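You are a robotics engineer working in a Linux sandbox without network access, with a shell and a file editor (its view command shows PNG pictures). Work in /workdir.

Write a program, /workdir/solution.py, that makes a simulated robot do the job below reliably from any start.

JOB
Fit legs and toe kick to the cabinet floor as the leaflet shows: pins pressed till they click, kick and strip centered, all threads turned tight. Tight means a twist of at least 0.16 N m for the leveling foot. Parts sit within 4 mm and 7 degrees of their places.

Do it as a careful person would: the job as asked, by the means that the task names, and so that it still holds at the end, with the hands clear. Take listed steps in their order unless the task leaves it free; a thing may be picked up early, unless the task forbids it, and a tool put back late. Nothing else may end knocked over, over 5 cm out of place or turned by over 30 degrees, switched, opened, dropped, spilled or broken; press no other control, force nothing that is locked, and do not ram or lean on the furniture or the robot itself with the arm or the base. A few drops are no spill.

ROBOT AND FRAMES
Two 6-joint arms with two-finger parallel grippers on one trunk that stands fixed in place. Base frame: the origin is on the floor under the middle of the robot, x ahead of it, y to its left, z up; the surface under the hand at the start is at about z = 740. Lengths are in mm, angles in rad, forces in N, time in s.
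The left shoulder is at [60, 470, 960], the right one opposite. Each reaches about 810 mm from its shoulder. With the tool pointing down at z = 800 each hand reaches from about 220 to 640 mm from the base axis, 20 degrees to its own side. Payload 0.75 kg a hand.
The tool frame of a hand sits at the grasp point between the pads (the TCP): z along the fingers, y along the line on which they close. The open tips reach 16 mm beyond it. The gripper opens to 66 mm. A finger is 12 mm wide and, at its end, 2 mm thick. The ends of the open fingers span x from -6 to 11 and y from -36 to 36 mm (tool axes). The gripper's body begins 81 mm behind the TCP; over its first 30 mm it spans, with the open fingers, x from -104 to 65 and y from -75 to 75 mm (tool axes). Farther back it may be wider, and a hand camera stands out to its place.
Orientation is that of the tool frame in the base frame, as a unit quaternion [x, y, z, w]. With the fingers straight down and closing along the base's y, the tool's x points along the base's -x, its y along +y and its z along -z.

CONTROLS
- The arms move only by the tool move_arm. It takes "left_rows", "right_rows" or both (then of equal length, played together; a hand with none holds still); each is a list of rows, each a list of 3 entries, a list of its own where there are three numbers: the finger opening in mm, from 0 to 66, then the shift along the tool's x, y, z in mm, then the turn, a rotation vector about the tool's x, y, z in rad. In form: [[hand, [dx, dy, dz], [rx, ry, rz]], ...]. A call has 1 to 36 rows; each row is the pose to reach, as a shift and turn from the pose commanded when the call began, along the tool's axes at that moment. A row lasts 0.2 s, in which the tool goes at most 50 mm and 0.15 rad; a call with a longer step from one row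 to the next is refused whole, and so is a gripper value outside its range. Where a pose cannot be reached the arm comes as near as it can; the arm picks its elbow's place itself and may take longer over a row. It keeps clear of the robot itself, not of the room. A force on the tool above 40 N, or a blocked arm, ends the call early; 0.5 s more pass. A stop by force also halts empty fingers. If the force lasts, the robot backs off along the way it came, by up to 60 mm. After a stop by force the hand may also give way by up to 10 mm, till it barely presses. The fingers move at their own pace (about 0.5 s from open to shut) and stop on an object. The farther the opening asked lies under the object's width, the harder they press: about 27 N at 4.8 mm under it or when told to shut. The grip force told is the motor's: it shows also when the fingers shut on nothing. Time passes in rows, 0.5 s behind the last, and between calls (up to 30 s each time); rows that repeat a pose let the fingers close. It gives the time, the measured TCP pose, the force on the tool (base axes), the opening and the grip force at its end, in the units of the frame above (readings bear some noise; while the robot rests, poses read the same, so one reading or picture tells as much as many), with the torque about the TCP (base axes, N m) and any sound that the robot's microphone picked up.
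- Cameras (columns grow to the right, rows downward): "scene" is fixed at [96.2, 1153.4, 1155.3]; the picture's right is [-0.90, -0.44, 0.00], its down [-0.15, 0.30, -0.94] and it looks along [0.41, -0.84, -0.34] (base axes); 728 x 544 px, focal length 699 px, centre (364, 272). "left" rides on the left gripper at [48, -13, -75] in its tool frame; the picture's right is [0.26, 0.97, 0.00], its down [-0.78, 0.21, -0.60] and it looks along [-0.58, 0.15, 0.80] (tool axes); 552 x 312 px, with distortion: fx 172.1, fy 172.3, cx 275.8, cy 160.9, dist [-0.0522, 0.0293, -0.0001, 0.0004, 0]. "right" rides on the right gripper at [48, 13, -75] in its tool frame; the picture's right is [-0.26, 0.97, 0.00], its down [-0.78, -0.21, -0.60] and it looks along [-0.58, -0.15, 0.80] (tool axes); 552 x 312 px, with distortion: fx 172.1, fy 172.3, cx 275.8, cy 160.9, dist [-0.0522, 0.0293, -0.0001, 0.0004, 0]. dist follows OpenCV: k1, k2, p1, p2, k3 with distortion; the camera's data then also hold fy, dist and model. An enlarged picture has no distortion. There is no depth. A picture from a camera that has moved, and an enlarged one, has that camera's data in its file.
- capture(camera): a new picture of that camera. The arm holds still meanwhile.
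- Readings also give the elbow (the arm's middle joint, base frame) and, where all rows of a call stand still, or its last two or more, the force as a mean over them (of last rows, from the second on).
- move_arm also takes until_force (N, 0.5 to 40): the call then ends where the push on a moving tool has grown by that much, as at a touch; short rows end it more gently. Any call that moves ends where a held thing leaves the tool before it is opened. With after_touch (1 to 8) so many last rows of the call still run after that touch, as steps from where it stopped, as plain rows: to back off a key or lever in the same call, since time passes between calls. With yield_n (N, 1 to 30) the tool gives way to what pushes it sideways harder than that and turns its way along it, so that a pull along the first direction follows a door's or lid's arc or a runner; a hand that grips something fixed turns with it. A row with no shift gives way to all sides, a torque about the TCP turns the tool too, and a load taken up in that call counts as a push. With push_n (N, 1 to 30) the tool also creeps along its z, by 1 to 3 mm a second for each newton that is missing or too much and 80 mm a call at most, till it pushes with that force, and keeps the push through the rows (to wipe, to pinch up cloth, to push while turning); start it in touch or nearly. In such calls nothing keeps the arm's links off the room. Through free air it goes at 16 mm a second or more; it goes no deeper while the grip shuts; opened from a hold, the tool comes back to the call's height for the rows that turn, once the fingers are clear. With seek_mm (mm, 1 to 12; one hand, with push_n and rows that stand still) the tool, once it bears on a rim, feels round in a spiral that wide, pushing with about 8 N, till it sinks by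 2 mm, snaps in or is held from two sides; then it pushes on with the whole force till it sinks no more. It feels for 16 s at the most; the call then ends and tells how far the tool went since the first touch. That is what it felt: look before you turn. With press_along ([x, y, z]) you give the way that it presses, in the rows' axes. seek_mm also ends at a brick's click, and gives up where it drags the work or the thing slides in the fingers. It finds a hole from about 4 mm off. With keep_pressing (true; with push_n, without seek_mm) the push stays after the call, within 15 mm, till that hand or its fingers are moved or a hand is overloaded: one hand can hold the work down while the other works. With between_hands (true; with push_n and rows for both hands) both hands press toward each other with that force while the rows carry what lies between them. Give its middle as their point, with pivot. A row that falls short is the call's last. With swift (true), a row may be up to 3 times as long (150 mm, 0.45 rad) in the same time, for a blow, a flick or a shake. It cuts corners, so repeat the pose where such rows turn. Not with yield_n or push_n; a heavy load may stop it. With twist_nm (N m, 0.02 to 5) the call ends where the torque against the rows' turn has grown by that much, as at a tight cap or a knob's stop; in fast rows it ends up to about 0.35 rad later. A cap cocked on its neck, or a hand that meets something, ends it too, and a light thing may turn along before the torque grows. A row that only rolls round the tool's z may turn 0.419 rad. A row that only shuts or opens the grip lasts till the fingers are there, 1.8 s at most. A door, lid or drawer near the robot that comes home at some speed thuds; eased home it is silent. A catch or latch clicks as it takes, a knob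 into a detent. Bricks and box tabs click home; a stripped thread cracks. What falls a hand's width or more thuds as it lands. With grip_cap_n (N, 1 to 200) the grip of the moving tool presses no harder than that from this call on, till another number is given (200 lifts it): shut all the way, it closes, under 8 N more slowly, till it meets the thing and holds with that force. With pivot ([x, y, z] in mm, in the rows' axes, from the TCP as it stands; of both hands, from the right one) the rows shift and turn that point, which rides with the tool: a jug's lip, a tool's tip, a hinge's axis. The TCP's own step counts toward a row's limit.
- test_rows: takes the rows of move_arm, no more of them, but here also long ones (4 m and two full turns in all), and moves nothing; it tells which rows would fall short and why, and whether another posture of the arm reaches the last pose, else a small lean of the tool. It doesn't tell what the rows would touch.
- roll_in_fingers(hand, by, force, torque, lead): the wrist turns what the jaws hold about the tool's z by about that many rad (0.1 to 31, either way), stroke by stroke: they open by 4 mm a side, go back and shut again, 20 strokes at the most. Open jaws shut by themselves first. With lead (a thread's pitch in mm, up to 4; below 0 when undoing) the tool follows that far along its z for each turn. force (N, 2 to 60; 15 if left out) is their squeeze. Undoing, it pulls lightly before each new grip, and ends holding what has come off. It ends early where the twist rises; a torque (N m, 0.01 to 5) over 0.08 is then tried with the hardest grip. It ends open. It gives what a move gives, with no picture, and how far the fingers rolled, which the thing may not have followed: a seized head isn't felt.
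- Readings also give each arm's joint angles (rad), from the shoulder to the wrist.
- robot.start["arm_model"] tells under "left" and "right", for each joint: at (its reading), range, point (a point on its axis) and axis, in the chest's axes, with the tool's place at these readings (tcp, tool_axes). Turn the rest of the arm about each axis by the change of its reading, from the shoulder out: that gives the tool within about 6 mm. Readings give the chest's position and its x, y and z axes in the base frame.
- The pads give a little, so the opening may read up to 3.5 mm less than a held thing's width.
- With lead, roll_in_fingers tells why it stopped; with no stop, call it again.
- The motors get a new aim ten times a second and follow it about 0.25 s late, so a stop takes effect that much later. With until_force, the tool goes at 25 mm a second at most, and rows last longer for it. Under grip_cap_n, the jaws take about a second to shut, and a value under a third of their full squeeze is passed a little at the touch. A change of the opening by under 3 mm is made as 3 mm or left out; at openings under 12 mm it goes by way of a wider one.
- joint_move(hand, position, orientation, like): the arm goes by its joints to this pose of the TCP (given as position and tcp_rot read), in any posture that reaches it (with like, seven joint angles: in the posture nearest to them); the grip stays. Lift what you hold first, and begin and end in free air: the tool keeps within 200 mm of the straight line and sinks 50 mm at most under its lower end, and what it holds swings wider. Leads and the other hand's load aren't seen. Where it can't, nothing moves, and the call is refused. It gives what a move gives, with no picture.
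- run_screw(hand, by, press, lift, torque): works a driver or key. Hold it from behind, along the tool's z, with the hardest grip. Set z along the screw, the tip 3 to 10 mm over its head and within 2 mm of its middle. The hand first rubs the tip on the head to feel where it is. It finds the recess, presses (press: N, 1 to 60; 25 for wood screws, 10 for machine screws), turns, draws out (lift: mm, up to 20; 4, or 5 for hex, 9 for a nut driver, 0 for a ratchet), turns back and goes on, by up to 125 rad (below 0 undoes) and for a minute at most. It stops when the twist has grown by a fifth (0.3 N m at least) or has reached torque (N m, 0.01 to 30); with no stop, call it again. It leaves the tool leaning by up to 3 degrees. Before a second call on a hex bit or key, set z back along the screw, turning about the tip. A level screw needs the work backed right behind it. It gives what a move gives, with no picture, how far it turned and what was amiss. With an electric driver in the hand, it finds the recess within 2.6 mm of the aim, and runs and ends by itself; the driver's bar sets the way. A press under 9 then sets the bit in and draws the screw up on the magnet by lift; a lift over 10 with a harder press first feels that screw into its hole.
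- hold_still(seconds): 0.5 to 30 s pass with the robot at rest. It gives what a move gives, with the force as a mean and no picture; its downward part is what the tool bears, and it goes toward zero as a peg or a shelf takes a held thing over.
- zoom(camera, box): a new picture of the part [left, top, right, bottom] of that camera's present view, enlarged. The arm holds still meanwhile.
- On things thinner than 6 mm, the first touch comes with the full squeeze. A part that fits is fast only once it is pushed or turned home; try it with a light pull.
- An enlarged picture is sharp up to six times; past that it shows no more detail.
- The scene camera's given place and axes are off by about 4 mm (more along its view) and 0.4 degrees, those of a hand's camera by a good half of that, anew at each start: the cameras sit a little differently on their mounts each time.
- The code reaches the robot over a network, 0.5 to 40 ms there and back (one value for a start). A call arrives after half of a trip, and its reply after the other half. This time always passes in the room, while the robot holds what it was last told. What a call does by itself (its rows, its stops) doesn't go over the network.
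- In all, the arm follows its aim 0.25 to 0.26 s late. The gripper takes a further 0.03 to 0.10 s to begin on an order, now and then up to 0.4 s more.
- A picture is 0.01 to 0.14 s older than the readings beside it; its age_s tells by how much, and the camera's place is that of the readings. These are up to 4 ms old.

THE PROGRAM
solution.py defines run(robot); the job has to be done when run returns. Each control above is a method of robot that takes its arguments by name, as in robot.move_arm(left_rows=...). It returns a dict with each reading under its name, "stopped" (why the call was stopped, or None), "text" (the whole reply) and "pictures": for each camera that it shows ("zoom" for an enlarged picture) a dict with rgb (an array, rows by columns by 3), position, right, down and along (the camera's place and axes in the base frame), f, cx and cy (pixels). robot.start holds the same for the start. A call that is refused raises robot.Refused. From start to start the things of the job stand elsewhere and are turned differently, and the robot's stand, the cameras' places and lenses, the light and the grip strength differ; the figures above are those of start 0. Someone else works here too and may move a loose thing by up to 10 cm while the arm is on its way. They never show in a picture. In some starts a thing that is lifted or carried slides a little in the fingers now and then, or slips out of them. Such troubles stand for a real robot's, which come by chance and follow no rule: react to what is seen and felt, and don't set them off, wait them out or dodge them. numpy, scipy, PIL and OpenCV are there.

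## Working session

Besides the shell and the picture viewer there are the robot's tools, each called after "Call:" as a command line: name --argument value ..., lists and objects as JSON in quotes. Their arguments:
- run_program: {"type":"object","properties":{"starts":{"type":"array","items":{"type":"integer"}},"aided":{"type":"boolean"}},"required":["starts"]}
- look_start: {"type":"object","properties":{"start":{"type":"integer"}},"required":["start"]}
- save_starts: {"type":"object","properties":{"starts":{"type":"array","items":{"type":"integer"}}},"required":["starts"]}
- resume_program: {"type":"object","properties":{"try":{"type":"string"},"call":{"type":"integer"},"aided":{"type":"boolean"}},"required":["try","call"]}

Start 0 reads:
clock: 0.0
left_position: [318.7, 152.6, 1017.5]
left_tcp_rot: [0.002, 1.0, 0.006, -0.004]
left_force: [0.7, -0.7, 0.8]
left_wrist_torque: [0.03, 0.05, -0.01]
left_opening: 65.9
left_grasp_force: 0.1
left_joint angles: [0.887, 0.185, 0.0, 1.475, 0.0, 1.497, 0.883]
left_elbow: [132.1, 382.0, 1244.0]
right_position: [334.2, -111.6, 1046.5]
right_tcp_rot: [-0.002, 1.0, -0.007, -0.005]
right_force: [0.5, -0.5, -0.4]
right_wrist_torque: [0.02, -0.05, 0.01]
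right_opening: 65.9
right_grasp_force: 0.0
right_joint angles: [0.918, 0.339, 0.0, 1.157, 0.002, 1.665, 0.913]
right_elbow: [154.0, -346.0, 1223.0]
chest position: [-0.1, 0.1, 960.1]
chest axes: [[1.0, -0.0004, 0.0], [0.0004, 1.0, 0.0], [0.0, 0.0, 1.0]]
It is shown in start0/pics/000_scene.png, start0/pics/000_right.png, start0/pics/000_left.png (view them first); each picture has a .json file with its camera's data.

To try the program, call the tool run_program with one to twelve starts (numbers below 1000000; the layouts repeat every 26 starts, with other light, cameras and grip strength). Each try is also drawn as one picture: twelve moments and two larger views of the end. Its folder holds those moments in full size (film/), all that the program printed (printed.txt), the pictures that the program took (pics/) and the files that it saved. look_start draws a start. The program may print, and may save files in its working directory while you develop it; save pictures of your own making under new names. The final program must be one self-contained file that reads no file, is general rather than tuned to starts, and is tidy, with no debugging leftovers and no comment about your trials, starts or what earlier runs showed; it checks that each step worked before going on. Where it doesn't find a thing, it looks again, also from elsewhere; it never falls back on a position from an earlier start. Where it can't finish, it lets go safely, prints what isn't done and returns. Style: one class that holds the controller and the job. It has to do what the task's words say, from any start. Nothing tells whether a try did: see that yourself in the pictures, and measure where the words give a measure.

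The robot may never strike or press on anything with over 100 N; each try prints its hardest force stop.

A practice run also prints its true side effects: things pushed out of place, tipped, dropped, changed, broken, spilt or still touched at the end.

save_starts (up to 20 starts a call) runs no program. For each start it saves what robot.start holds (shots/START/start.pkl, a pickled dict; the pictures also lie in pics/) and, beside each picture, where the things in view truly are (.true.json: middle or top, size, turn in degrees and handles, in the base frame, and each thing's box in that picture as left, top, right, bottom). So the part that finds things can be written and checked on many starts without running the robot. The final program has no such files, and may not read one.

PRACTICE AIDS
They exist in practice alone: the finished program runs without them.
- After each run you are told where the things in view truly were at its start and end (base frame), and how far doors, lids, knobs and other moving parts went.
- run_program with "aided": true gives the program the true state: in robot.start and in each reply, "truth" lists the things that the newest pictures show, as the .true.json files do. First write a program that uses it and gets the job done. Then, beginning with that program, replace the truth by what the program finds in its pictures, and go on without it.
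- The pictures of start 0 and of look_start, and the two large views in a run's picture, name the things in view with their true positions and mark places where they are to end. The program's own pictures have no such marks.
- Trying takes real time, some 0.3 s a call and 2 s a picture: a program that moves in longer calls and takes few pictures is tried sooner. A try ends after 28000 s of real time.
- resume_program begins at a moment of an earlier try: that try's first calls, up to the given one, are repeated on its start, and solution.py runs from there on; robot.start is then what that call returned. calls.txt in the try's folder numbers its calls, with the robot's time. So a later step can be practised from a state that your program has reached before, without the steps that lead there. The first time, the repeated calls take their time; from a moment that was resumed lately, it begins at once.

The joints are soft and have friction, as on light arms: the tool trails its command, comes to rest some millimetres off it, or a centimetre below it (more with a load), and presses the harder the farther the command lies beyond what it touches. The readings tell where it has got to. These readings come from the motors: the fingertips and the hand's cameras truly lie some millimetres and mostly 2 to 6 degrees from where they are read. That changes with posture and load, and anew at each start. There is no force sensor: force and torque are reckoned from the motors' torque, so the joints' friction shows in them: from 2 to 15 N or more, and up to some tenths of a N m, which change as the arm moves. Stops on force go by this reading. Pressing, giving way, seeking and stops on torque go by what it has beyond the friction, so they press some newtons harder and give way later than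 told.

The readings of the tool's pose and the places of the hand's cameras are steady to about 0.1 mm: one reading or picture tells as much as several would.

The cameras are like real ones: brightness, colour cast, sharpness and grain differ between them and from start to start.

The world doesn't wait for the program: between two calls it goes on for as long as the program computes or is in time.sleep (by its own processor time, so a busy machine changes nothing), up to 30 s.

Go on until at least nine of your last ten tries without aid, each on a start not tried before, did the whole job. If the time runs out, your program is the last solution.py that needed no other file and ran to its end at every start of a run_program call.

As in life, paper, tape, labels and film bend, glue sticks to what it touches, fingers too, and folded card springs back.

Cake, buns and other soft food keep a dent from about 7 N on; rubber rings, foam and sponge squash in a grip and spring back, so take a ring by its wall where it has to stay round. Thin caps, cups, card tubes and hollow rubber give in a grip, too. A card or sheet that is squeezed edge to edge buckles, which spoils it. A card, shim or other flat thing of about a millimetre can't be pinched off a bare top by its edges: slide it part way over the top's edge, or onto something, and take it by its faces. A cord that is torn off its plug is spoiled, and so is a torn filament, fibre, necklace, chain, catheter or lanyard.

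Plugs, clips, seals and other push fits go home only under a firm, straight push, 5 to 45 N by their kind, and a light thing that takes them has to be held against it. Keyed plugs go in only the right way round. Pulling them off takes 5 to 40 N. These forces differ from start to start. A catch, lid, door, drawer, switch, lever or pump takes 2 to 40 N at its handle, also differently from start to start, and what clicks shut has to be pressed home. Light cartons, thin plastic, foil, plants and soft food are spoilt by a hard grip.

```bash
cd /workdir; ls -laR . | head -50; for f in start0/pics/*.json; do echo $f; cat $f; echo; done; nproc; free -g; python3 -V; pip list 2>/dev/null
```

```text
.:
total 16
drwxr-xr-x  4 agent agent 4096 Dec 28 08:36 .
drwxr-xr-x 22 root  root  4096 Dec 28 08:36 ..
drwxr-xr-x  2 agent agent 4096 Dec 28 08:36 pics
drwxr-xr-x  3 agent agent 4096 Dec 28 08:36 start0

./pics:
total 8
drwxr-xr-x 2 agent agent 4096 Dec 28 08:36 .
drwxr-xr-x 4 agent agent 4096 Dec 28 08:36 ..

./start0:
total 12
drwxr-xr-x 3 agent agent 4096 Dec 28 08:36 .
drwxr-xr-x 4 agent agent 4096 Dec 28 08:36 ..
drwxr-xr-x 2 agent agent 4096 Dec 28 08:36 pics

./start0/pics:
total 1072
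drwxr-xr-x 2 agent agent   4096 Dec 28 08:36 .
drwxr-xr-x 3 agent agent   4096 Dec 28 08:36 ..
-rw-r--r-- 1 agent agent    274 Jan  1  1970 000_left.json
-rw-r--r-- 1 agent agent 277987 Jan  1  1970 000_left.png
-rw-r--r-- 1 agent agent    277 Jan  1  1970 000_right.json
-rw-r--r-- 1 agent agent 242950 Jan  1  1970 000_right.png
-rw-r--r-- 1 agent agent    197 Jan  1  1970 000_scene.json
-rw-r--r-- 1 agent agent 550179 Jan  1  1970 000_scene.png
start0/pics/000_left.json
{"position": [271.3, 139.1, 1093.3], "right": [-0.2523, 0.9675, 0.0157], "down": [0.7826, 0.1946, 0.5913], "along": [0.569, 0.1615, -0.8063], "f": 172.1, "cx": 275.8, "cy": 160.9, "fy": 172.3, "dist": [-0.0522, 0.0293, -0.0001, 0.0004, 0], "model": "radial", "age_s": 0.082}
start0/pics/000_right.json
{"position": [288.1, -98.3, 1122.3], "right": [0.2518, 0.9677, -0.0141], "down": [0.7833, -0.1952, 0.5902], "along": [0.5684, -0.1597, -0.8071], "f": 172.1, "cx": 275.8, "cy": 160.9, "fy": 172.3, "dist": [-0.0522, 0.0293, -0.0001, 0.0004, 0], "model": "radial", "age_s": 0.087}
start0/pics/000_scene.json
{"position": [96.2, 1153.4, 1155.3], "right": [-0.8979, -0.4402, 0.0], "down": [-0.1492, 0.3043, -0.9408], "along": [0.4141, -0.8448, -0.3389], "f": 698.8, "cx": 364.0, "cy": 272.0, "age_s": 0.095}
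2
               total        used        free      shared  buff/cache   available
Mem:               3           0           3           0           0           3
Swap:              0           0           0
Python 3.13.15
```

View /workdir/start0/pics/000_scene.png

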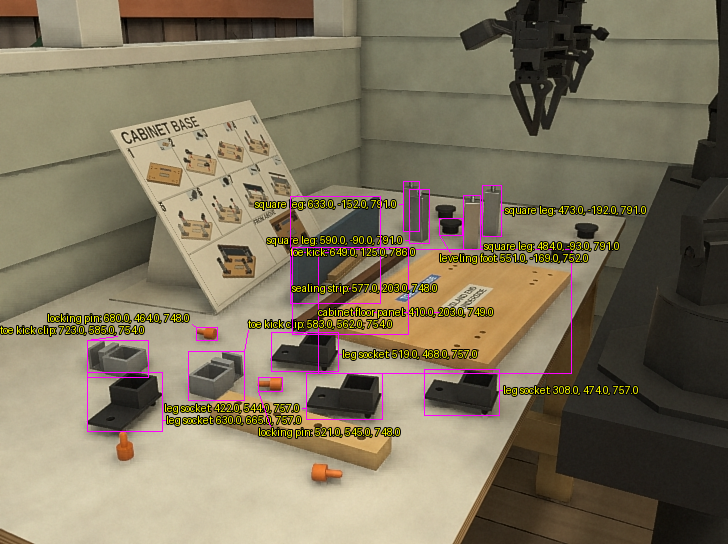

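View /workdir/start0/pics/000_right.png

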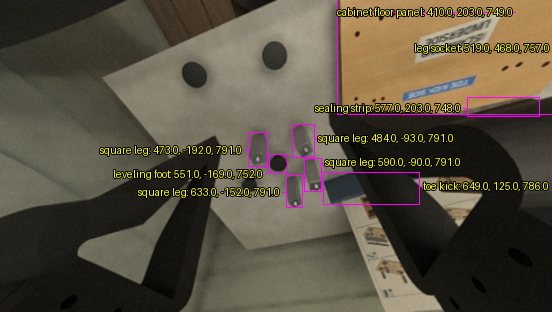

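View /workdir/start0/pics/000_left.png

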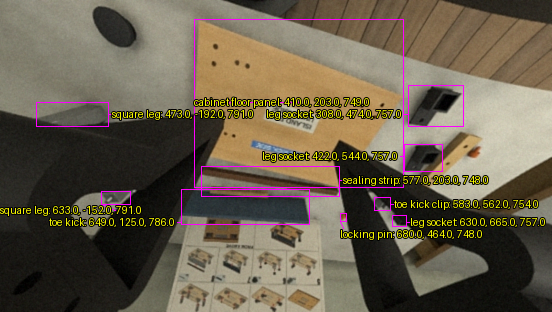

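Call:
save_starts --starts '[0,1,2,3,4,5,6,7,8,9,10,11,12]'

```text
shots/0: start.pkl, pics/000_scene.true.json, pics/000_right.true.json, pics/000_left.true.json
shots/1: start.pkl, pics/000_scene.true.json, pics/000_right.true.json, pics/000_left.true.json
shots/2: start.pkl, pics/000_scene.true.json, pics/000_right.true.json, pics/000_left.true.json
shots/3: start.pkl, pics/000_scene.true.json, pics/000_right.true.json, pics/000_left.true.json
shots/4: start.pkl, pics/000_scene.true.json, pics/000_right.true.json, pics/000_left.true.json
shots/5: start.pkl, pics/000_scene.true.json, pics/000_right.true.json, pics/000_left.true.json
shots/6: start.pkl, pics/000_scene.true.json, pics/000_right.true.json, pics/000_left.true.json
shots/7: start.pkl, pics/000_scene.true.json, pics/000_right.true.json, pics/000_left.true.json
shots/8: start.pkl, pics/000_scene.true.json, pics/000_right.true.json, pics/000_left.true.json
shots/9: start.pkl, pics/000_scene.true.json, pics/000_right.true.json, pics/000_left.true.json
shots/10: start.pkl, pics/000_scene.true.json, pics/000_right.true.json, pics/000_left.true.json
shots/11: start.pkl, pics/000_scene.true.json, pics/000_right.true.json, pics/000_left.true.json
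shots/12: start.pkl, pics/000_scene.true.json, pics/000_right.true.json, pics/000_left.true.json
```

```bash
cd /workdir; cat > solution.py <<'E'
import numpy as np, pickle
from PIL import Image
def run(robot):
    s=robot.start
    print({k:(v if k not in('pictures',) else list(v)) for k,v in s.items()})
    print([a for a in dir(robot) if not a.startswith('_')])
    for i,b in enumerate([[100,90,340,320],[120,110,240,210],[190,100,310,200],[150,190,270,290],[220,160,340,260],[70,320,200,440],[180,320,320,420],[290,340,420,490],[390,170,520,260],[280,180,420,340]]):
        r=robot.zoom(camera='scene',box=b)
        print(r['text'])
E
python3 -c "import numpy, scipy, cv2, PIL; print(numpy.__version__, scipy.__version__, cv2.__version__, PIL.__version__)"; python3 -c "import torch"; python3 -c "import sklearn"; python3 -c "import matplotlib"; which gcc g++ cc
```

```text
2.3.5 1.16.1 4.12.0 12.3.0Traceback (most recent call last):
  File "<string>", line 1, in <module>
    import torch
ModuleNotFoundError: No module named 'torch'
Traceback (most recent call last):
  File "<string>", line 1, in <module>
    import sklearn
ModuleNotFoundError: No module named 'sklearn'
Traceback (most recent call last):
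  File "<string>", line 1, in <module>
    import matplotlib
ModuleNotFoundError: No module named 'matplotlib'
which: no gcc in (/usr/local/sbin:/usr/local/bin:/usr/sbin:/usr/bin:/sbin:/bin)
which: no g++ in (/usr/local/sbin:/usr/local/bin:/usr/sbin:/usr/bin:/sbin:/bin)
which: no cc in (/usr/local/sbin:/usr/local/bin:/usr/sbin:/usr/bin:/sbin:/bin)
```

Call:
run_program --starts '[0]' --aided true

```text
start 0: the program ran to its end; ended at 0 s after 10 calls; force stops 0; side effects: none; picture: runs/002_start0/film.png
truly, at the start (base frame, mm): cabinet floor panel middle [410.0, 203.0, 749.0], turned -94.0 degrees; leg socket middle [308.0, 474.0, 757.0], turned 5.0 degrees; square leg middle [484.0, -93.0, 791.0], turned -161.0 degrees; leg socket middle [422.0, 544.0, 757.0], turned 14.0 degrees; square leg middle [633.0, -152.0, 791.0], turned 103.0 degrees; leg socket middle [519.0, 468.0, 757.0], turned 13.0 degrees; square leg middle [473.0, -192.0, 791.0], turned -84.0 degrees; leg socket middle [630.0, 665.0, 757.0], turned 98.0 degrees; square leg middle [590.0, -90.0, 791.0], turned -6.0 degrees; toe kick clip middle [723.0, 585.0, 754.0], turned -84.0 degrees; toe kick clip middle [583.0, 562.0, 754.0], turned -179.0 degrees; toe kick middle [649.0, 125.0, 786.0], turned -84.0 degrees; sealing strip middle [577.0, 203.0, 748.0], turned -90.0 degrees; locking pin middle [521.0, 545.0, 748.0], turned -152.0 degrees; leveling foot middle [551.0, -169.0, 752.0], turned -69.0 degrees; locking pin middle [680.0, 464.0, 748.0], turned -171.0 degrees
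truly, at the end (base frame, mm): cabinet floor panel middle [410.0, 203.0, 749.0], turned -94.0 degrees; leg socket middle [308.0, 474.0, 757.0], turned 5.0 degrees; square leg middle [484.0, -93.0, 791.0], turned -161.0 degrees; leg socket middle [422.0, 544.0, 757.0], turned 14.0 degrees; square leg middle [633.0, -152.0, 791.0], turned 103.0 degrees; leg socket middle [519.0, 468.0, 757.0], turned 13.0 degrees; square leg middle [473.0, -192.0, 791.0], turned -84.0 degrees; leg socket middle [630.0, 665.0, 757.0], turned 98.0 degrees; square leg middle [590.0, -90.0, 791.0], turned -6.0 degrees; toe kick clip middle [723.0, 585.0, 754.0], turned -84.0 degrees; toe kick clip middle [583.0, 562.0, 754.0], turned -179.0 degrees; toe kick middle [649.0, 125.0, 786.0], turned -84.0 degrees; sealing strip middle [577.0, 203.0, 748.0], turned -90.0 degrees; locking pin middle [521.0, 545.0, 748.0], turned -152.0 degrees; leveling foot middle [551.0, -169.0, 752.0], turned -69.0 degrees; locking pin middle [680.0, 464.0, 748.0], turned -171.0 degrees
 'foot_top_z': [740.0, 756.0]}, {'name': 'locking pin', 'centre': [521.0, 545.0, 748.0], 'size': [16.0, 16.0, 28.0], 'yaw': -152.0, 'tilt': 91, 'foot_top_z': [740.0, 756.0]}, {'name': 'leveling foot', 'centre': [551.0, -169.0, 752.0], 'size': [46.0, 46.0, 24.0], 'yaw': -69.0, 'tilt': 0, 'foot_top_z': [740.0, 764.0]}, {'name': 'locking pin', 'centre': [680.0, 464.0, 748.0], 'size': [16.0, 16.0, 28.0], 'yaw': -171.0, 'tilt': 91, 'foot_top_z': [740.0, 756.0]}], 'pictures': ['scene', 'right', 'left'], 'arm_model': {'left': {'at': [0.88733, 0.185, 0.0, 1.47445, 0.00035, 1.49767, 0.88314], 'range': [[-3.05433, 3.05433], [-1.81514, 1.22173], [0.0, 0.0], [0.03491, 3.10669], [-3.05433, 3.05433], [-1.8326, 2.19911], [-3.05433, 3.05433]],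 'point': [[60.0, 470.0, -48.0], [60.0, 470.0, 0.0], [60.0, 470.0, 0.0], [131.8, 381.8, 283.9], [257.6, 227.3, 266.2], [320.5, 150.1, 257.3], [319.5, 151.4, 152.6]], 'axis': [[0.0, 0.0, -1.0], [0.7754, 0.6315, 0.0], [0.0, 0.0, 0.0], [0.7754, 0.6315, 0.0], [-0.629, 0.7723, 0.0886], [0.7754, 0.6315, -0.0003], [0.0101, -0.0119, 0.9999]], 'slides': [False, False, False, False, False, False, False], 'tcp': [318.6, 152.5, 57.6], 'tool_axes': [[-1.0, 0.0033, 0.0093], [0.0034, 0.9999, 0.0119], [-0.0093, 0.0119, -0.9999]]}, 'right': {'at': [0.91752, 0.33772, 0.0, 1.1568, 0.00087, 1.66435, 0.91246], 'range': [[-3.05433, 3.05433], [-1.81514, 1.22173], [0.0, 0.0], [0.03491, 3.10669], [-3.05433, 3.05433], [-1.8326, 2.19911], [-3.05433, 3.05433]], 'point': [[60.0, -470.0, -48.1], [60.0, -470.0, 0.0], [60.0, -470.0, 0.0], [154.6, -346.4, 263.3], [275.8, -188.1, 278.5], [336.4, -108.9, 286.1], [335.2, -110.3, 181.4]], 'axis': [[0.0, 0.0, 1.0], [-0.7941, 0.6078, 0.0], [0.0, 0.0, 0.0], [-0.7941, 0.6078, 0.0], [0.606, 0.7918, 0.0761], [-0.7942, 0.6077, 0.0009], [-0.0112, -0.0132, -0.9999]], 'slides': [False, False, False, False, False, False, False], 'tcp': [334.2, -111.5, 86.4], 'tool_axes': [[-0.9999, -0.0043, 0.0105], [-0.0044, 0.9999, -0.0131], [-0.0104, -0.0132, -0.9999]]}}}
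['Refused', 'start']
2.37 times; it has an f, cx and cy of its own
5.44 times; it has an f, cx and cy of its own
5.44 times; it has an f, cx and cy of its own
5.44 times; it has an f, cx and cy of its own
5.44 times; it has an f, cx and cy of its own
4.53 times; it has an f, cx and cy of its own
5.20 times; it has an f, cx and cy of its own
3.63 times; it has an f, cx and cy of its own
5.60 times; it has an f, cx and cy of its own
3.40 times; it has an f, cx and cy of its own
```

```bash
cd /workdir; ls -R runs/002_start0; cat runs/002_start0/calls.txt; head -c 5000 runs/002_start0/printed.txt; echo; cat shots/0/pics/000_scene.true.json | head -c 1500
```

```text
runs/002_start0:
calls.txt
film
film.png
pics
printed.txt
solution.py

runs/002_start0/film:
00_0s.png
01_0s.png
02_0s.png
03_0s.png
04_0s.png
05_0s.png
06_0s.png
07_0s.png
08_0s.png
09_0s.png
10_0s.png
11_0s.png

runs/002_start0/pics:
000_left.json
000_left.png
000_right.json
000_right.png
000_scene.json
000_scene.png
001_zoom.json
001_zoom.png
002_zoom.json
002_zoom.png
003_zoom.json
003_zoom.png
004_zoom.json
004_zoom.png
005_zoom.json
005_zoom.png
006_zoom.json
006_zoom.png
007_zoom.json
007_zoom.png
008_zoom.json
008_zoom.png
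009_zoom.json
009_zoom.png
010_zoom.json
010_zoom.png
1 0.0 s zoom
2 0.1 s zoom
3 0.1 s zoom
4 0.2 s zoom
5 0.2 s zoom
6 0.3 s zoom
7 0.3 s zoom
8 0.4 s zoom
9 0.4 s zoom
10 0.5 s zoom
{'stopped': None, 'text': 'clock: 0.0\nleft_position: [318.7, 152.6, 1017.5]\nleft_tcp_rot: [0.002, 1.0, 0.006, -0.004]\nleft_force: [0.7, -0.7, 0.8]\nleft_wrist_torque: [0.03, 0.05, -0.01]\nleft_opening: 65.9\nleft_grasp_force: 0.1\nleft_joint angles: [0.887, 0.185, 0.0, 1.475, 0.0, 1.497, 0.883]\nleft_elbow: [132.1, 382.0, 1244.0]\nright_position: [334.2, -111.6, 1046.5]\nright_tcp_rot: [-0.002, 1.0, -0.007, -0.005]\nright_force: [0.5, -0.5, -0.4]\nright_wrist_torque: [0.02, -0.05, 0.01]\nright_opening: 65.9\nright_grasp_force: 0.0\nright_joint angles: [0.918, 0.339, 0.0, 1.157, 0.002, 1.665, 0.913]\nright_elbow: [154.0, -346.0, 1223.0]\nchest position: [-0.1, 0.1, 960.1]\nchest axes: [[1.0, -0.0004, 0.0], [0.0004, 1.0, 0.0], [0.0, 0.0, 1.0]]', 'clock': 0.0, 'left_position': [318.7, 152.6, 1017.5], 'left_tcp_rot': [0.002, 1.0, 0.006, -0.004], 'left_force': [0.7, -0.7, 0.8], 'left_wrist_torque': [0.03, 0.05, -0.01], 'left_opening': 65.9, 'left_grasp_force': 0.1, 'left_joint angles': [0.887, 0.185, 0.0, 1.475, 0.0, 1.497, 0.883], 'left_elbow': [132.1, 382.0, 1244.0], 'right_position': [334.2, -111.6, 1046.5], 'right_tcp_rot': [-0.002, 1.0, -0.007, -0.005], 'right_force': [0.5, -0.5, -0.4], 'right_wrist_torque': [0.02, -0.05, 0.01], 'right_opening': 65.9, 'right_grasp_force': 0.0, 'right_joint angles': [0.918, 0.339, 0.0, 1.157, 0.002, 1.665, 0.913], 'right_elbow': [154.0, -346.0, 1223.0], 'chest position': [-0.1, 0.1, 960.1], 'chest axes': [[1.0, -0.0004, 0.0], [0.0004, 1.0, 0.0], [0.0, 0.0, 1.0]], 'truth': [{'name': 'cabinet floor panel', 'centre': [410.0, 203.0, 749.0], 'size': [380.0, 250.0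, 18.0], 'yaw': -94.0, 'tilt': 0, 'foot_top_z': [740.0, 758.0]}, {'name': 'leg socket', 'centre': [308.0, 474.0, 757.0], 'size': [77.0, 42.0, 35.0], 'yaw': 5.0, 'tilt': 0, 'foot_top_z': [740.0, 775.0]}, {'name': 'square leg', 'centre': [484.0, -93.0, 791.0], 'size': [28.0, 28.0, 102.0], 'yaw': -161.0, 'tilt': 0, 'foot_top_z': [740.0, 842.0]}, {'name': 'leg socket', 'centre': [422.0, 544.0, 757.0], 'size': [77.0, 42.0, 35.0], 'yaw': 14.0, 'tilt': 0, 'foot_top_z': [740.0, 775.0]}, {'name': 'square leg', 'centre': [633.0, -152.0, 791.0], 'size': [28.0, 28.0, 102.0], 'yaw': 103.0, 'tilt': 0, 'foot_top_z': [740.0, 842.0]}, {'name': 'leg socket', 'centre': [519.0, 468.0, 757.0], 'size': [77.0, 42.0, 35.0], 'yaw': 13.0, 'tilt': 0, 'foot_top_z': [740.0, 775.0]}, {'name': 'square leg', 'centre': [473.0, -192.0, 791.0], 'size': [28.0, 28.0, 102.0], 'yaw': -84.0, 'tilt': 0, 'foot_top_z': [740.0, 842.0]}, {'name': 'leg socket', 'centre': [630.0, 665.0, 757.0], 'size': [77.0, 42.0, 35.0], 'yaw': 98.0, 'tilt': 0, 'foot_top_z': [740.0, 775.0]}, {'name': 'square leg', 'centre': [590.0, -90.0, 791.0], 'size': [28.0, 28.0, 102.0], 'yaw': -6.0, 'tilt': 0, 'foot_top_z': [740.0, 842.0]}, {'name': 'toe kick clip', 'centre': [723.0, 585.0, 754.0], 'size': [37.0, 64.0, 28.0], 'yaw': -84.0, 'tilt': 0, 'foot_top_z': [740.0, 768.0]}, {'name': 'toe kick clip', 'centre': [583.0, 562.0, 754.0], 'size': [37.0, 64.0, 28.0], 'yaw': -179.0, 'tilt': 0, 'foot_top_z': [740.0, 768.0]}, {'name': 'toe kick', 'centre': [649.0, 125.0, 786.0], 'size': [380.0, 12.0, 80.0], 'yaw': -84.0, 'tilt': 0, 'foot_top_z': [746.0, 826.0]}, {'name': 'sealing strip', 'centre': [577.0, 203.0, 748.0], 'size': [380.0, 19.0, 16.0], 'yaw': -90.0, 'tilt': 0, 'foot_top_z': [740.0, 756.0]}, {'name': 'locking pin', 'centre': [521.0, 545.0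, 748.0], 'size': [16.0, 16.0, 28.0], 'yaw': -152.0, 'tilt': 91, 'foot_top_z': [740.0, 756.0]}, {'name': 'leveling foot', 'centre': [551.0, -169.0, 752.0], 'size': [46.0, 46.0, 24.0], 'yaw': -69.0, 'tilt': 0, 'foot_top_z': [740.0, 764.0]}, {'name': 'locking pin', 'centre': [680.0, 464.0, 748.0], 'size': [16.0, 16.0, 28.0], 'yaw': -171.0, 'tilt': 91, 'foot_top_z': [740.0, 756.0]}], 'pictures': ['scene', 'right', 'left'], 'arm_model': {'left': {'at': [0.88733, 0.185, 0.0, 1.47445, 0.00035, 1.49767, 0.88314], 'range': [[-3.05433, 3.05433], [-1.81514, 1.22173], [0.0, 0.0], [0.03491, 3.10669], [-3.05433, 3.05433], [-1.8326, 2.19911], [-3.05433, 3.05433]], 'point': [[60.0, 470.0, -48.0], [60.0, 470.0, 0.0], [60.0, 470.0, 0.0], [131.8, 381.8, 283.9], [257.6, 227.3, 266.2], [320.5, 150.1, 257.3], [319.5, 151.4, 152.6]], 'axis': [[0.0, 0.0, -1.0], [0.7754, 0.6315, 0.0], [0.0, 0.0, 0.0], [0.7754, 0.6315, 0.0], [-0.629, 0.7723, 0.0886], [0.7754, 0.6315, -0.0003], [0.0101, -0.0119, 0.9999]], 'slides': [False, False, False, False, False, False, False], 'tcp': [318.6, 152.5, 57.6], 'tool_axes': [[-1.0, 0.0033, 0.0093], [0.0034, 0.9999, 0.0119], [-0.0093, 0.0119, -0.9999]]}, 'right': {'at': [0.91752, 0.33772, 0.0, 1.1568, 0.00087, 1.66435, 0.91246], 'range': [[-3.05433, 3.05433], [-1.81514, 1.22173], [0.0, 0.0], [0.03491, 3.10669], [-3.05433, 3.05433], [-1.8326, 2.19911], [-3.05433, 3.05433]], 'point': [[60.0, -470.0, -48.1], [60.0, -470.0, 0.0], [60.0, -470.0, 0.0], [154.6, -346.4, 263.3], [275.8, -188.1, 278.5], [336.4, -108.9, 286.1], [335.2, -110.3, 181.4]], 'ax
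{"time_s": 0.0, "things": [{"name": "cabinet floor panel", "centre": [410.0, 203.0, 749.0], "size": [380.0, 250.0, 18.0], "yaw": -94.0, "tilt": 0, "foot_top_z": [740.0, 758.0], "box": [318, 249, 571, 373]}, {"name": "leg socket", "centre": [308.0, 474.0, 757.0], "size": [77.0, 42.0, 35.0], "yaw": 5.0, "tilt": 0, "foot_top_z": [740.0, 775.0], "box": [424, 369, 499, 415]}, {"name": "square leg", "centre": [484.0, -93.0, 791.0], "size": [28.0, 28.0, 102.0], "yaw": -161.0, "tilt": 0, "foot_top_z": [740.0, 842.0], "box": [463, 195, 480, 249]}, {"name": "leg socket", "centre": [422.0, 544.0, 757.0], "size": [77.0, 42.0, 35.0], "yaw": 14.0, "tilt": 0, "foot_top_z": [740.0, 775.0], "box": [306, 373, 382, 419]}, {"name": "square leg", "centre": [633.0, -152.0, 791.0], "size": [28.0, 28.0, 102.0], "yaw": 103.0, "tilt": 0, "foot_top_z": [740.0, 842.0], "box": [403, 181, 419, 231]}, {"name": "leg socket", "centre": [519.0, 468.0, 757.0], "size": [77.0, 42.0, 35.0], "yaw": 13.0, "tilt": 0, "foot_top_z": [740.0, 775.0], "box": [271, 332, 338, 371]}, {"name": "square leg", "centre": [473.0, -192.0, 791.0], "size": [28.0, 28.0, 102.0], "yaw": -84.0, "tilt": 0, "foot_top_z": [740.0, 842.0], "box": [482, 185, 501, 236]}, {"name": "leg socket", "centre": [630.0, 665.0, 757.0], "size": [77.0, 42.0, 35.0], "yaw": 98.0, "tilt": 0, "foot_top_z": [740.0, 775.0], "box": [87, 372, 162, 431]}, {"name": "square leg", "centre": [590.0, -90.0, 791.0], "size": [28.0, 28.0, 102.0], "yaw": -6.0, "tilt": 0, "
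```

View /workdir/runs/002_start0/pics/001_zoom.png

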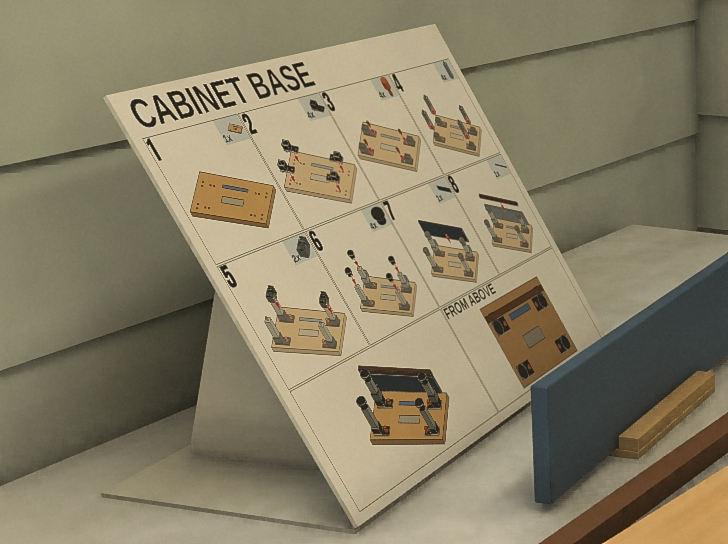

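View /workdir/runs/002_start0/pics/006_zoom.png

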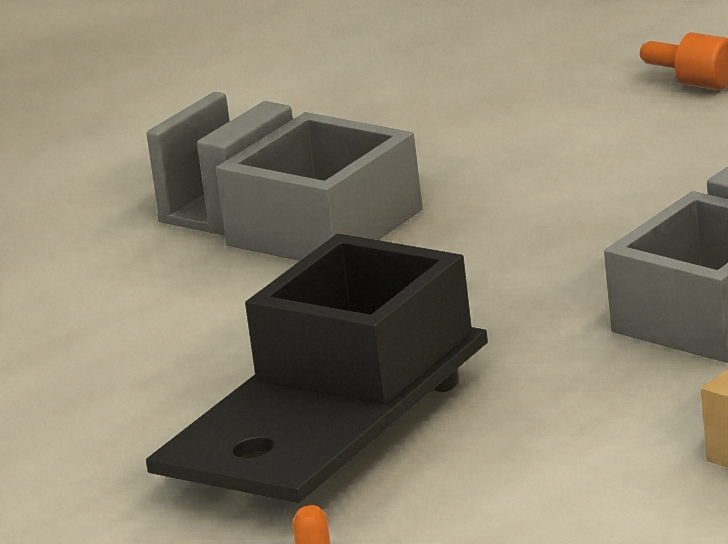

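View /workdir/runs/002_start0/pics/008_zoom.png

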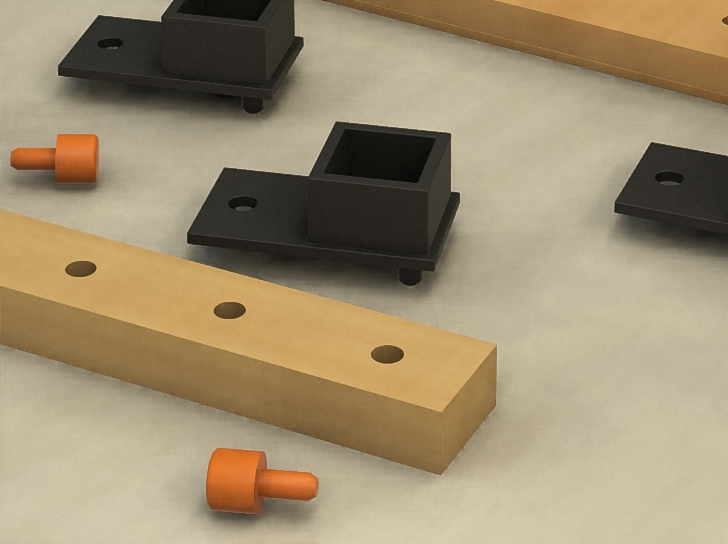

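View /workdir/runs/002_start0/film.png

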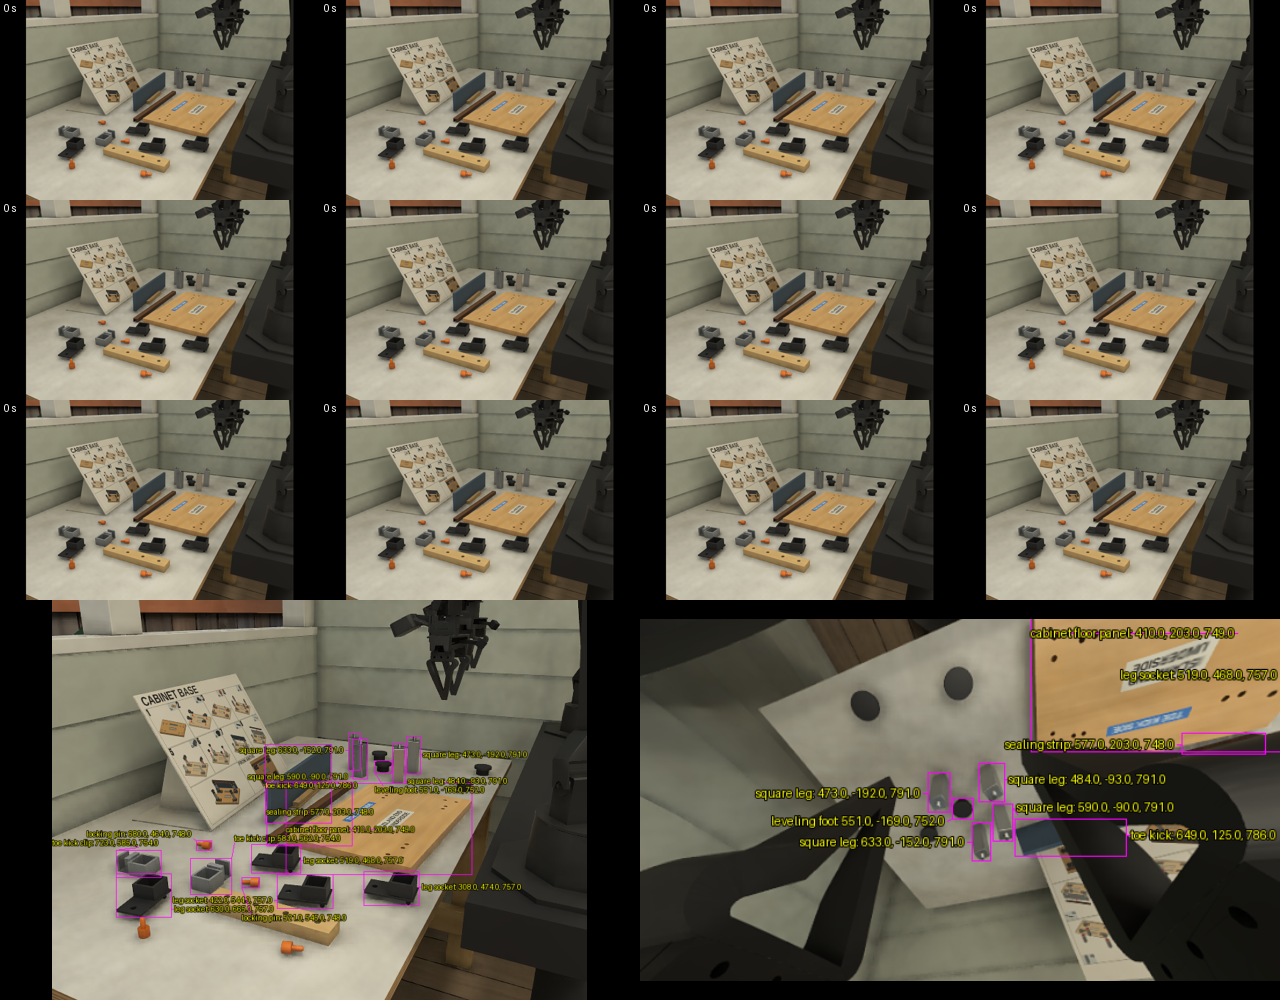

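```bash
cd /workdir; mkdir -p tmp; cat > mont.py <<'E'
import sys
from PIL import Image, ImageDraw
def mont(files,out,cols=2,scale=1.0,labels=None):
    ims=[Image.open(f).convert('RGB') if isinstance(f,str) else Image.fromarray(f) for f in files]
    ims=[i.resize((int(i.width*scale),int(i.height*scale)),Image.LANCZOS) for i in ims]
    w=max(i.width for i in ims);h=max(i.height for i in ims)
    rows=(len(ims)+cols-1)//cols
    M=Image.new('RGB',(w*cols,h*rows))
    for k,i in enumerate(ims):
        M.paste(i,((k%cols)*w,(k//cols)*h))
        ImageDraw.Draw(M).text(((k%cols)*w+3,(k//cols)*h+3),labels[k] if labels else (files[k][-28:] if isinstance(files[k],str) else str(k)),fill=(255,255,0))
    M.save(out)
if __name__=='__main__':
    mont(sys.argv[4:],sys.argv[1],int(sys.argv[2]),float(sys.argv[3]))
E
python3 mont.py tmp/a.png 3 0.75 shots/{1,2,3,4,5,6}/pics/000_scene.png; python3 mont.py tmp/b.png 3 0.75 shots/{7,8,9,10,11,12}/pics/000_scene.png
python3 - <<'E'
import pickle,json
for s in range(13):
    d=pickle.load(open(f'/workdir/shots/{s}/start.pkl','rb'))
    print(s,d['left_position'],d['right_position'],d['chest position'],d['pictures']['scene']['position'],d['pictures']['scene']['along'],d['pictures']['scene']['f'], d['arm_model']['left']['point'][1])
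    th={}
    for c in('scene','left','right'):
        for t in json.load(open(f'/workdir/shots/{s}/pics/000_{c}.true.json'))['things']:
            th[(t['name'],tuple(t['centre']))]=t
    print('   ',' | '.join(f"{k[0].split()[-1]} {int(k[1][0])},{int(k[1][1])},{int(k[1][2])} {int(t['yaw'])}" for k,t in sorted(th.items())))
    print('   ',{k[0].split()[-1]:t['size'] for k,t in th.items()})
E
```

```text
0 [318.7, 152.6, 1017.5] [334.2, -111.6, 1046.5] [-0.1, 0.1, 960.1] [  96.2 1153.4 1155.3] [ 0.4141 -0.8448 -0.3389] 698.8 [60.0, 470.0, 0.0]
    panel 410,203,749 -94 | socket 308,474,757 5 | socket 422,544,757 14 | socket 519,468,757 13 | socket 630,665,757 98 | foot 551,-169,752 -69 | pin 521,545,748 -152 | pin 680,464,748 -171 | strip 577,203,748 -90 | leg 473,-192,791 -84 | leg 484,-93,791 -161 | leg 590,-90,791 -6 | leg 633,-152,791 103 | kick 649,125,786 -84 | clip 583,562,754 -179 | clip 723,585,754 -84
    {'panel': [380.0, 250.0, 18.0], 'socket': [77.0, 42.0, 35.0], 'leg': [28.0, 28.0, 102.0], 'clip': [37.0, 64.0, 28.0], 'kick': [380.0, 12.0, 80.0], 'strip': [380.0, 19.0, 16.0], 'pin': [16.0, 16.0, 28.0], 'foot': [46.0, 46.0, 24.0]}
1 [305.2, 178.8, 1079.1] [332.2, -118.6, 1050.8] [0.2, -0.1, 959.9] [ 205.6  232.9 1894.9] [ 0.1806 -0.0118 -0.9835] 636.2 [60.0, 470.0, 0.0]
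    panel 422,205,749 -88 | socket 359,543,757 3 | socket 402,460,757 -21 | socket 486,550,757 9 | socket 504,455,757 90 | foot 661,-112,752 152 | pin 442,699,748 -142 | pin 610,665,748 -22 | strip 578,200,748 -90 | leg 394,-70,791 114 | leg 467,-218,791 -145 | leg 584,-63,791 178 | leg 600,-250,791 86 | kick 641,180,786 -96 | clip 657,567,754 8 | clip 679,480,754 62
    {'panel': [380.0, 250.0, 18.0], 'socket': [77.0, 42.0, 35.0], 'leg': [28.0, 28.0, 102.0], 'clip': [37.0, 64.0, 28.0], 'kick': [380.0, 12.0, 80.0], 'strip': [380.0, 19.0, 16.0], 'pin': [16.0, 16.0, 28.0], 'foot': [46.0, 46.0, 24.0]}
2 [347.0, 60.4, 993.2] [358.1, -214.5, 986.6] [-0.1, -0.0, 959.9] [ -21.7  931.6 1313.1] [ 0.4472 -0.7593 -0.4727] 595.9 [60.0, 470.0, 0.0]
    panel 415,100,749 -90 | socket 368,367,757 3 | socket 480,373,757 60 | socket 554,592,757 -174 | socket 716,232,757 -91 | foot 571,-229,752 -113 | pin 290,362,748 155 | pin 566,466,748 42 | strip 578,85,748 -91 | leg 317,-272,791 -134 | leg 489,-175,791 -22 | leg 499,-240,791 -93 | leg 561,-158,791 25 | kick 631,123,786 -89 | clip 565,382,754 -90 | clip 664,411,754 110
    {'panel': [380.0, 250.0, 18.0], 'socket': [77.0, 42.0, 35.0], 'leg': [28.0, 28.0, 102.0], 'clip': [37.0, 64.0, 28.0], 'kick': [380.0, 12.0, 80.0], 'strip': [380.0, 19.0, 16.0], 'pin': [16.0, 16.0, 28.0], 'foot': [46.0, 46.0, 24.0]}
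3 [368.1, 659.8, 994.8] [387.1, -283.3, 1032.7] [0.1, 0.0, 960.0] [  74.8  159.  1882.8] [ 0.3474  0.0021 -0.9377] 549.0 [60.0, 470.0, 0.0]
    panel 408,102,749 -94 | socket 307,358,757 -12 | socket 344,426,757 1 | socket 463,632,757 22 | socket 487,373,757 -37 | foot 439,-429,752 -22 | pin 447,478,748 -154 | pin 578,636,748 -171 | strip 607,170,748 -90 | leg 298,-260,791 -24 | leg 315,-163,791 -155 | leg 504,-284,791 -51 | leg 510,-146,791 163 | kick 660,89,786 -91 | clip 679,465,754 158 | clip 724,341,754 -5
    {'panel': [380.0, 250.0, 18.0], 'socket': [77.0, 42.0, 35.0], 'leg': [28.0, 28.0, 102.0], 'clip': [37.0, 64.0, 28.0], 'kick': [380.0, 12.0, 80.0], 'strip': [380.0, 19.0, 16.0], 'pin': [16.0, 16.0, 28.0], 'foot': [46.0, 46.0, 24.0]}
4 [367.5, 197.9, 1012.9] [335.6, -106.5, 1007.6] [0.1, -0.2, 960.0] [  42.7 1848.  1338.4] [ 0.212  -0.9323 -0.293 ] 747.3 [60.0, 470.0, 0.0]
    panel 403,222,749 -91 | socket 343,455,757 0 | socket 460,514,757 -98 | socket 476,679,757 -175 | socket 558,467,757 -1 | foot 449,-286,752 -171 | pin 324,684,748 -180 | pin 665,480,748 142 | strip 572,230,748 -92 | leg 287,-250,791 -126 | leg 293,-148,791 -33 | leg 463,-111,791 107 | leg 519,-29,791 89 | kick 630,223,786 -94 | clip 619,575,754 174 | clip 700,370,754 -16
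    {'panel': [380.0, 250.0, 18.0], 'socket': [77.0, 42.0, 35.0], 'leg': [28.0, 28.0, 102.0], 'clip': [37.0, 64.0, 28.0], 'kick': [380.0, 12.0, 80.0], 'strip': [380.0, 19.0, 16.0], 'pin': [16.0, 16.0, 28.0], 'foot': [46.0, 46.0, 24.0]}
5 [358.4, 677.2, 1048.5] [373.6, -185.0, 980.0] [0.1, -0.1, 960.0] [-118.5  870.6 1293.2] [ 0.5888 -0.6334 -0.5021] 588.5 [60.0, 470.0, 0.0]
    panel 391,88,749 -92 | socket 310,584,757 -157 | socket 452,371,757 -5 | socket 549,385,757 -83 | socket 602,614,757 65 | foot 317,-192,752 -123 | pin 320,345,748 -6 | pin 371,421,748 120 | strip 550,65,748 -90 | leg 370,-358,791 57 | leg 434,-159,791 14 | leg 474,-249,791 -98 | leg 520,-296,791 -89 | kick 635,99,786 -90 | clip 658,373,754 79 | clip 772,413,754 88
    {'panel': [380.0, 250.0, 18.0], 'socket': [77.0, 42.0, 35.0], 'leg': [28.0, 28.0, 102.0], 'clip': [37.0, 64.0, 28.0], 'kick': [380.0, 12.0, 80.0], 'strip': [380.0, 19.0, 16.0], 'pin': [16.0, 16.0, 28.0], 'foot': [46.0, 46.0, 24.0]}
6 [324.3, 140.0, 1031.0] [402.1, -194.5, 973.7] [-0.1, 0.2, 960.1] [  61.5 1433.7 1483. ] [ 0.2495 -0.8417 -0.4789] 747.3 [60.0, 470.0, 0.0]
    panel 413,179,749 -94 | socket 316,439,757 -71 | socket 419,438,757 -4 | socket 553,707,757 -21 | socket 635,547,757 -95 | foot 682,-235,752 -26 | pin 549,572,748 -37 | pin 602,638,748 -146 | strip 581,256,748 89 | leg 293,-67,791 137 | leg 409,-200,791 141 | leg 593,-135,791 164 | leg 647,-84,791 -72 | kick 643,192,786 -89 | clip 459,689,754 -151 | clip 550,503,754 127
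    {'panel': [380.0, 250.0, 18.0], 'socket': [77.0, 42.0, 35.0], 'leg': [28.0, 28.0, 102.0], 'clip': [37.0, 64.0, 28.0], 'kick': [380.0, 12.0, 80.0], 'strip': [380.0, 19.0, 16.0], 'pin': [16.0, 16.0, 28.0], 'foot': [46.0, 46.0, 24.0]}
7 [340.3, 92.0, 1027.0] [303.4, -180.4, 1071.1] [0.0, 0.1, 960.2] [  48.8 1058.3 1200.8] [ 0.4271 -0.8095 -0.4028] 681.2 [60.0, 470.0, 0.0]
    panel 374,137,749 -91 | socket 272,455,757 -110 | socket 356,628,757 -14 | socket 444,476,757 -23 | socket 652,284,757 68 | foot 307,-236,752 131 | pin 357,393,748 -92 | pin 430,659,748 139 | strip 528,150,748 -90 | leg 300,-107,791 106 | leg 394,-104,791 143 | leg 399,-229,791 40 | leg 588,-73,791 -27 | kick 578,154,786 -91 | clip 569,568,754 -176 | clip 639,393,754 -60
    {'panel': [380.0, 250.0, 18.0], 'socket': [77.0, 42.0, 35.0], 'leg': [28.0, 28.0, 102.0], 'clip': [37.0, 64.0, 28.0], 'kick': [380.0, 12.0, 80.0], 'strip': [380.0, 19.0, 16.0], 'pin': [16.0, 16.0, 28.0], 'foot': [46.0, 46.0, 24.0]}
8 [273.4, 94.0, 1061.1] [346.3, -232.7, 1004.6] [0.1, -0.2, 959.9] [-358.9 1688.7 1527.8] [ 0.3948 -0.8301 -0.3937] 747.3 [60.0, 470.0, 0.0]
    panel 345,148,749 -89 | socket 284,452,757 -92 | socket 351,414,757 98 | socket 381,500,757 -177 | socket 672,401,757 -110 | foot 481,-123,752 -145 | pin 296,613,748 97 | pin 499,641,748 -133 | strip 513,169,748 -92 | leg 247,-95,791 -75 | leg 262,-249,791 -124 | leg 434,-190,791 90 | leg 704,-114,791 -178 | kick 580,141,786 -87 | clip 371,698,754 -75 | clip 586,440,754 175
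    {'panel': [380.0, 250.0, 18.0], 'socket': [77.0, 42.0, 35.0], 'leg': [28.0, 28.0, 102.0], 'clip': [37.0, 64.0, 28.0], 'kick': [380.0, 12.0, 80.0], 'strip': [380.0, 19.0, 16.0], 'pin': [16.0, 16.0, 28.0], 'foot': [46.0, 46.0, 24.0]}
9 [274.5, 90.4, 1069.2] [355.3, -218.6, 1062.7] [-0.1, -0.3, 960.0] [  26.3 1161.2 1205.1] [ 0.4198 -0.8157 -0.3981] 658.7 [60.0, 470.0, 0.0]
    panel 403,156,749 -89 | socket 305,434,757 -15 | socket 324,732,757 -77 | socket 497,501,757 0 | socket 663,492,757 25 | foot 406,-310,752 83 | pin 293,574,748 133 | pin 317,629,748 178 | strip 571,181,748 -87 | leg 374,-107,791 158 | leg 537,-301,791 -61 | leg 558,-119,791 -73 | leg 586,-51,791 122 | kick 659,150,786 -97 | clip 401,517,754 110 | clip 542,687,754 -15
    {'panel': [380.0, 250.0, 18.0], 'socket': [77.0, 42.0, 35.0], 'leg': [28.0, 28.0, 102.0], 'clip': [37.0, 64.0, 28.0], 'kick': [380.0, 12.0, 80.0], 'strip': [380.0, 19.0, 16.0], 'pin': [16.0, 16.0, 28.0], 'foot': [46.0, 46.0, 24.0]}
10 [277.8, 76.9, 1066.5] [355.3, -218.2, 1062.8] [0.0, -0.1, 960.0] [ 186.4 1151.6 1205.7] [ 0.2941 -0.864  -0.4085] 653.1 [60.0, 470.0, 0.0]
    panel 397,163,749 -90 | socket 309,523,757 19 | socket 333,425,757 168 | socket 450,712,757 73 | socket 500,422,757 24 | foot 308,-84,752 158 | pin 435,563,748 -157 | pin 618,466,748 -122 | strip 685,197,748 88 | leg 323,-273,791 68 | leg 377,-200,791 -120 | leg 476,-230,791 113 | leg 510,-100,791 0 | kick 611,174,786 -97 | clip 618,634,754 -146 | clip 679,446,754 156
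    {'panel': [380.0, 250.0, 18.0], 'socket': [77.0, 42.0, 35.0], 'leg': [28.0, 28.0, 102.0], 'clip': [37.0, 64.0, 28.0], 'kick': [380.0, 12.0, 80.0], 'strip': [380.0, 19.0, 16.0], 'pin': [16.0, 16.0, 28.0], 'foot': [46.0, 46.0, 24.0]}
11 [382.5, 166.6, 986.2] [267.1, -110.3, 1077.0] [-0.1, 0.1, 960.0] [ 343.2 -492.9 1581.9] [ 0.1787  0.5735 -0.7995] 595.8 [60.0, 470.0, 0.0]
    panel 407,183,749 -92 | socket 345,713,757 -56 | socket 395,464,757 4 | socket 430,735,757 97 | socket 605,675,757 103 | foot 531,-210,752 -47 | pin 277,424,748 -173 | pin 435,562,748 -133 | strip 604,141,748 90 | leg 320,-163,791 9 | leg 359,-105,791 34 | leg 447,-109,791 -39 | leg 506,-72,791 132 | kick 659,194,786 -88 | clip 531,530,754 117 | clip 596,408,754 -19
    {'panel': [380.0, 250.0, 18.0], 'socket': [77.0, 42.0, 35.0], 'leg': [28.0, 28.0, 102.0], 'clip': [37.0, 64.0, 28.0], 'kick': [380.0, 12.0, 80.0], 'strip': [380.0, 19.0, 16.0], 'pin': [16.0, 16.0, 28.0], 'foot': [46.0, 46.0, 24.0]}
12 [342.9, 78.7, 982.1] [413.1, -324.6, 980.8] [-0.2, 0.0, 959.8] [ 129.1  980.6 1267. ] [ 0.3457 -0.7964 -0.4962] 589.2 [60.0, 470.0, 0.0]
    panel 352,53,749 -93 | socket 288,389,757 134 | socket 315,294,757 -8 | socket 338,588,757 180 | socket 436,387,757 58 | foot 492,-436,752 147 | pin 390,300,748 -77 | pin 608,535,748 -178 | strip 519,153,748 -90 | leg 472,-318,791 87 | leg 507,-203,791 -158 | leg 663,-170,791 -68 | leg 704,-270,791 -94 | kick 596,46,786 -93 | clip 605,430,754 -143 | clip 616,320,754 131
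    {'panel': [380.0, 250.0, 18.0], 'socket': [77.0, 42.0, 35.0], 'leg': [28.0, 28.0, 102.0], 'clip': [37.0, 64.0, 28.0], 'kick': [380.0, 12.0, 80.0], 'strip': [380.0, 19.0, 16.0], 'pin': [16.0, 16.0, 28.0], 'foot': [46.0, 46.0, 24.0]}
```

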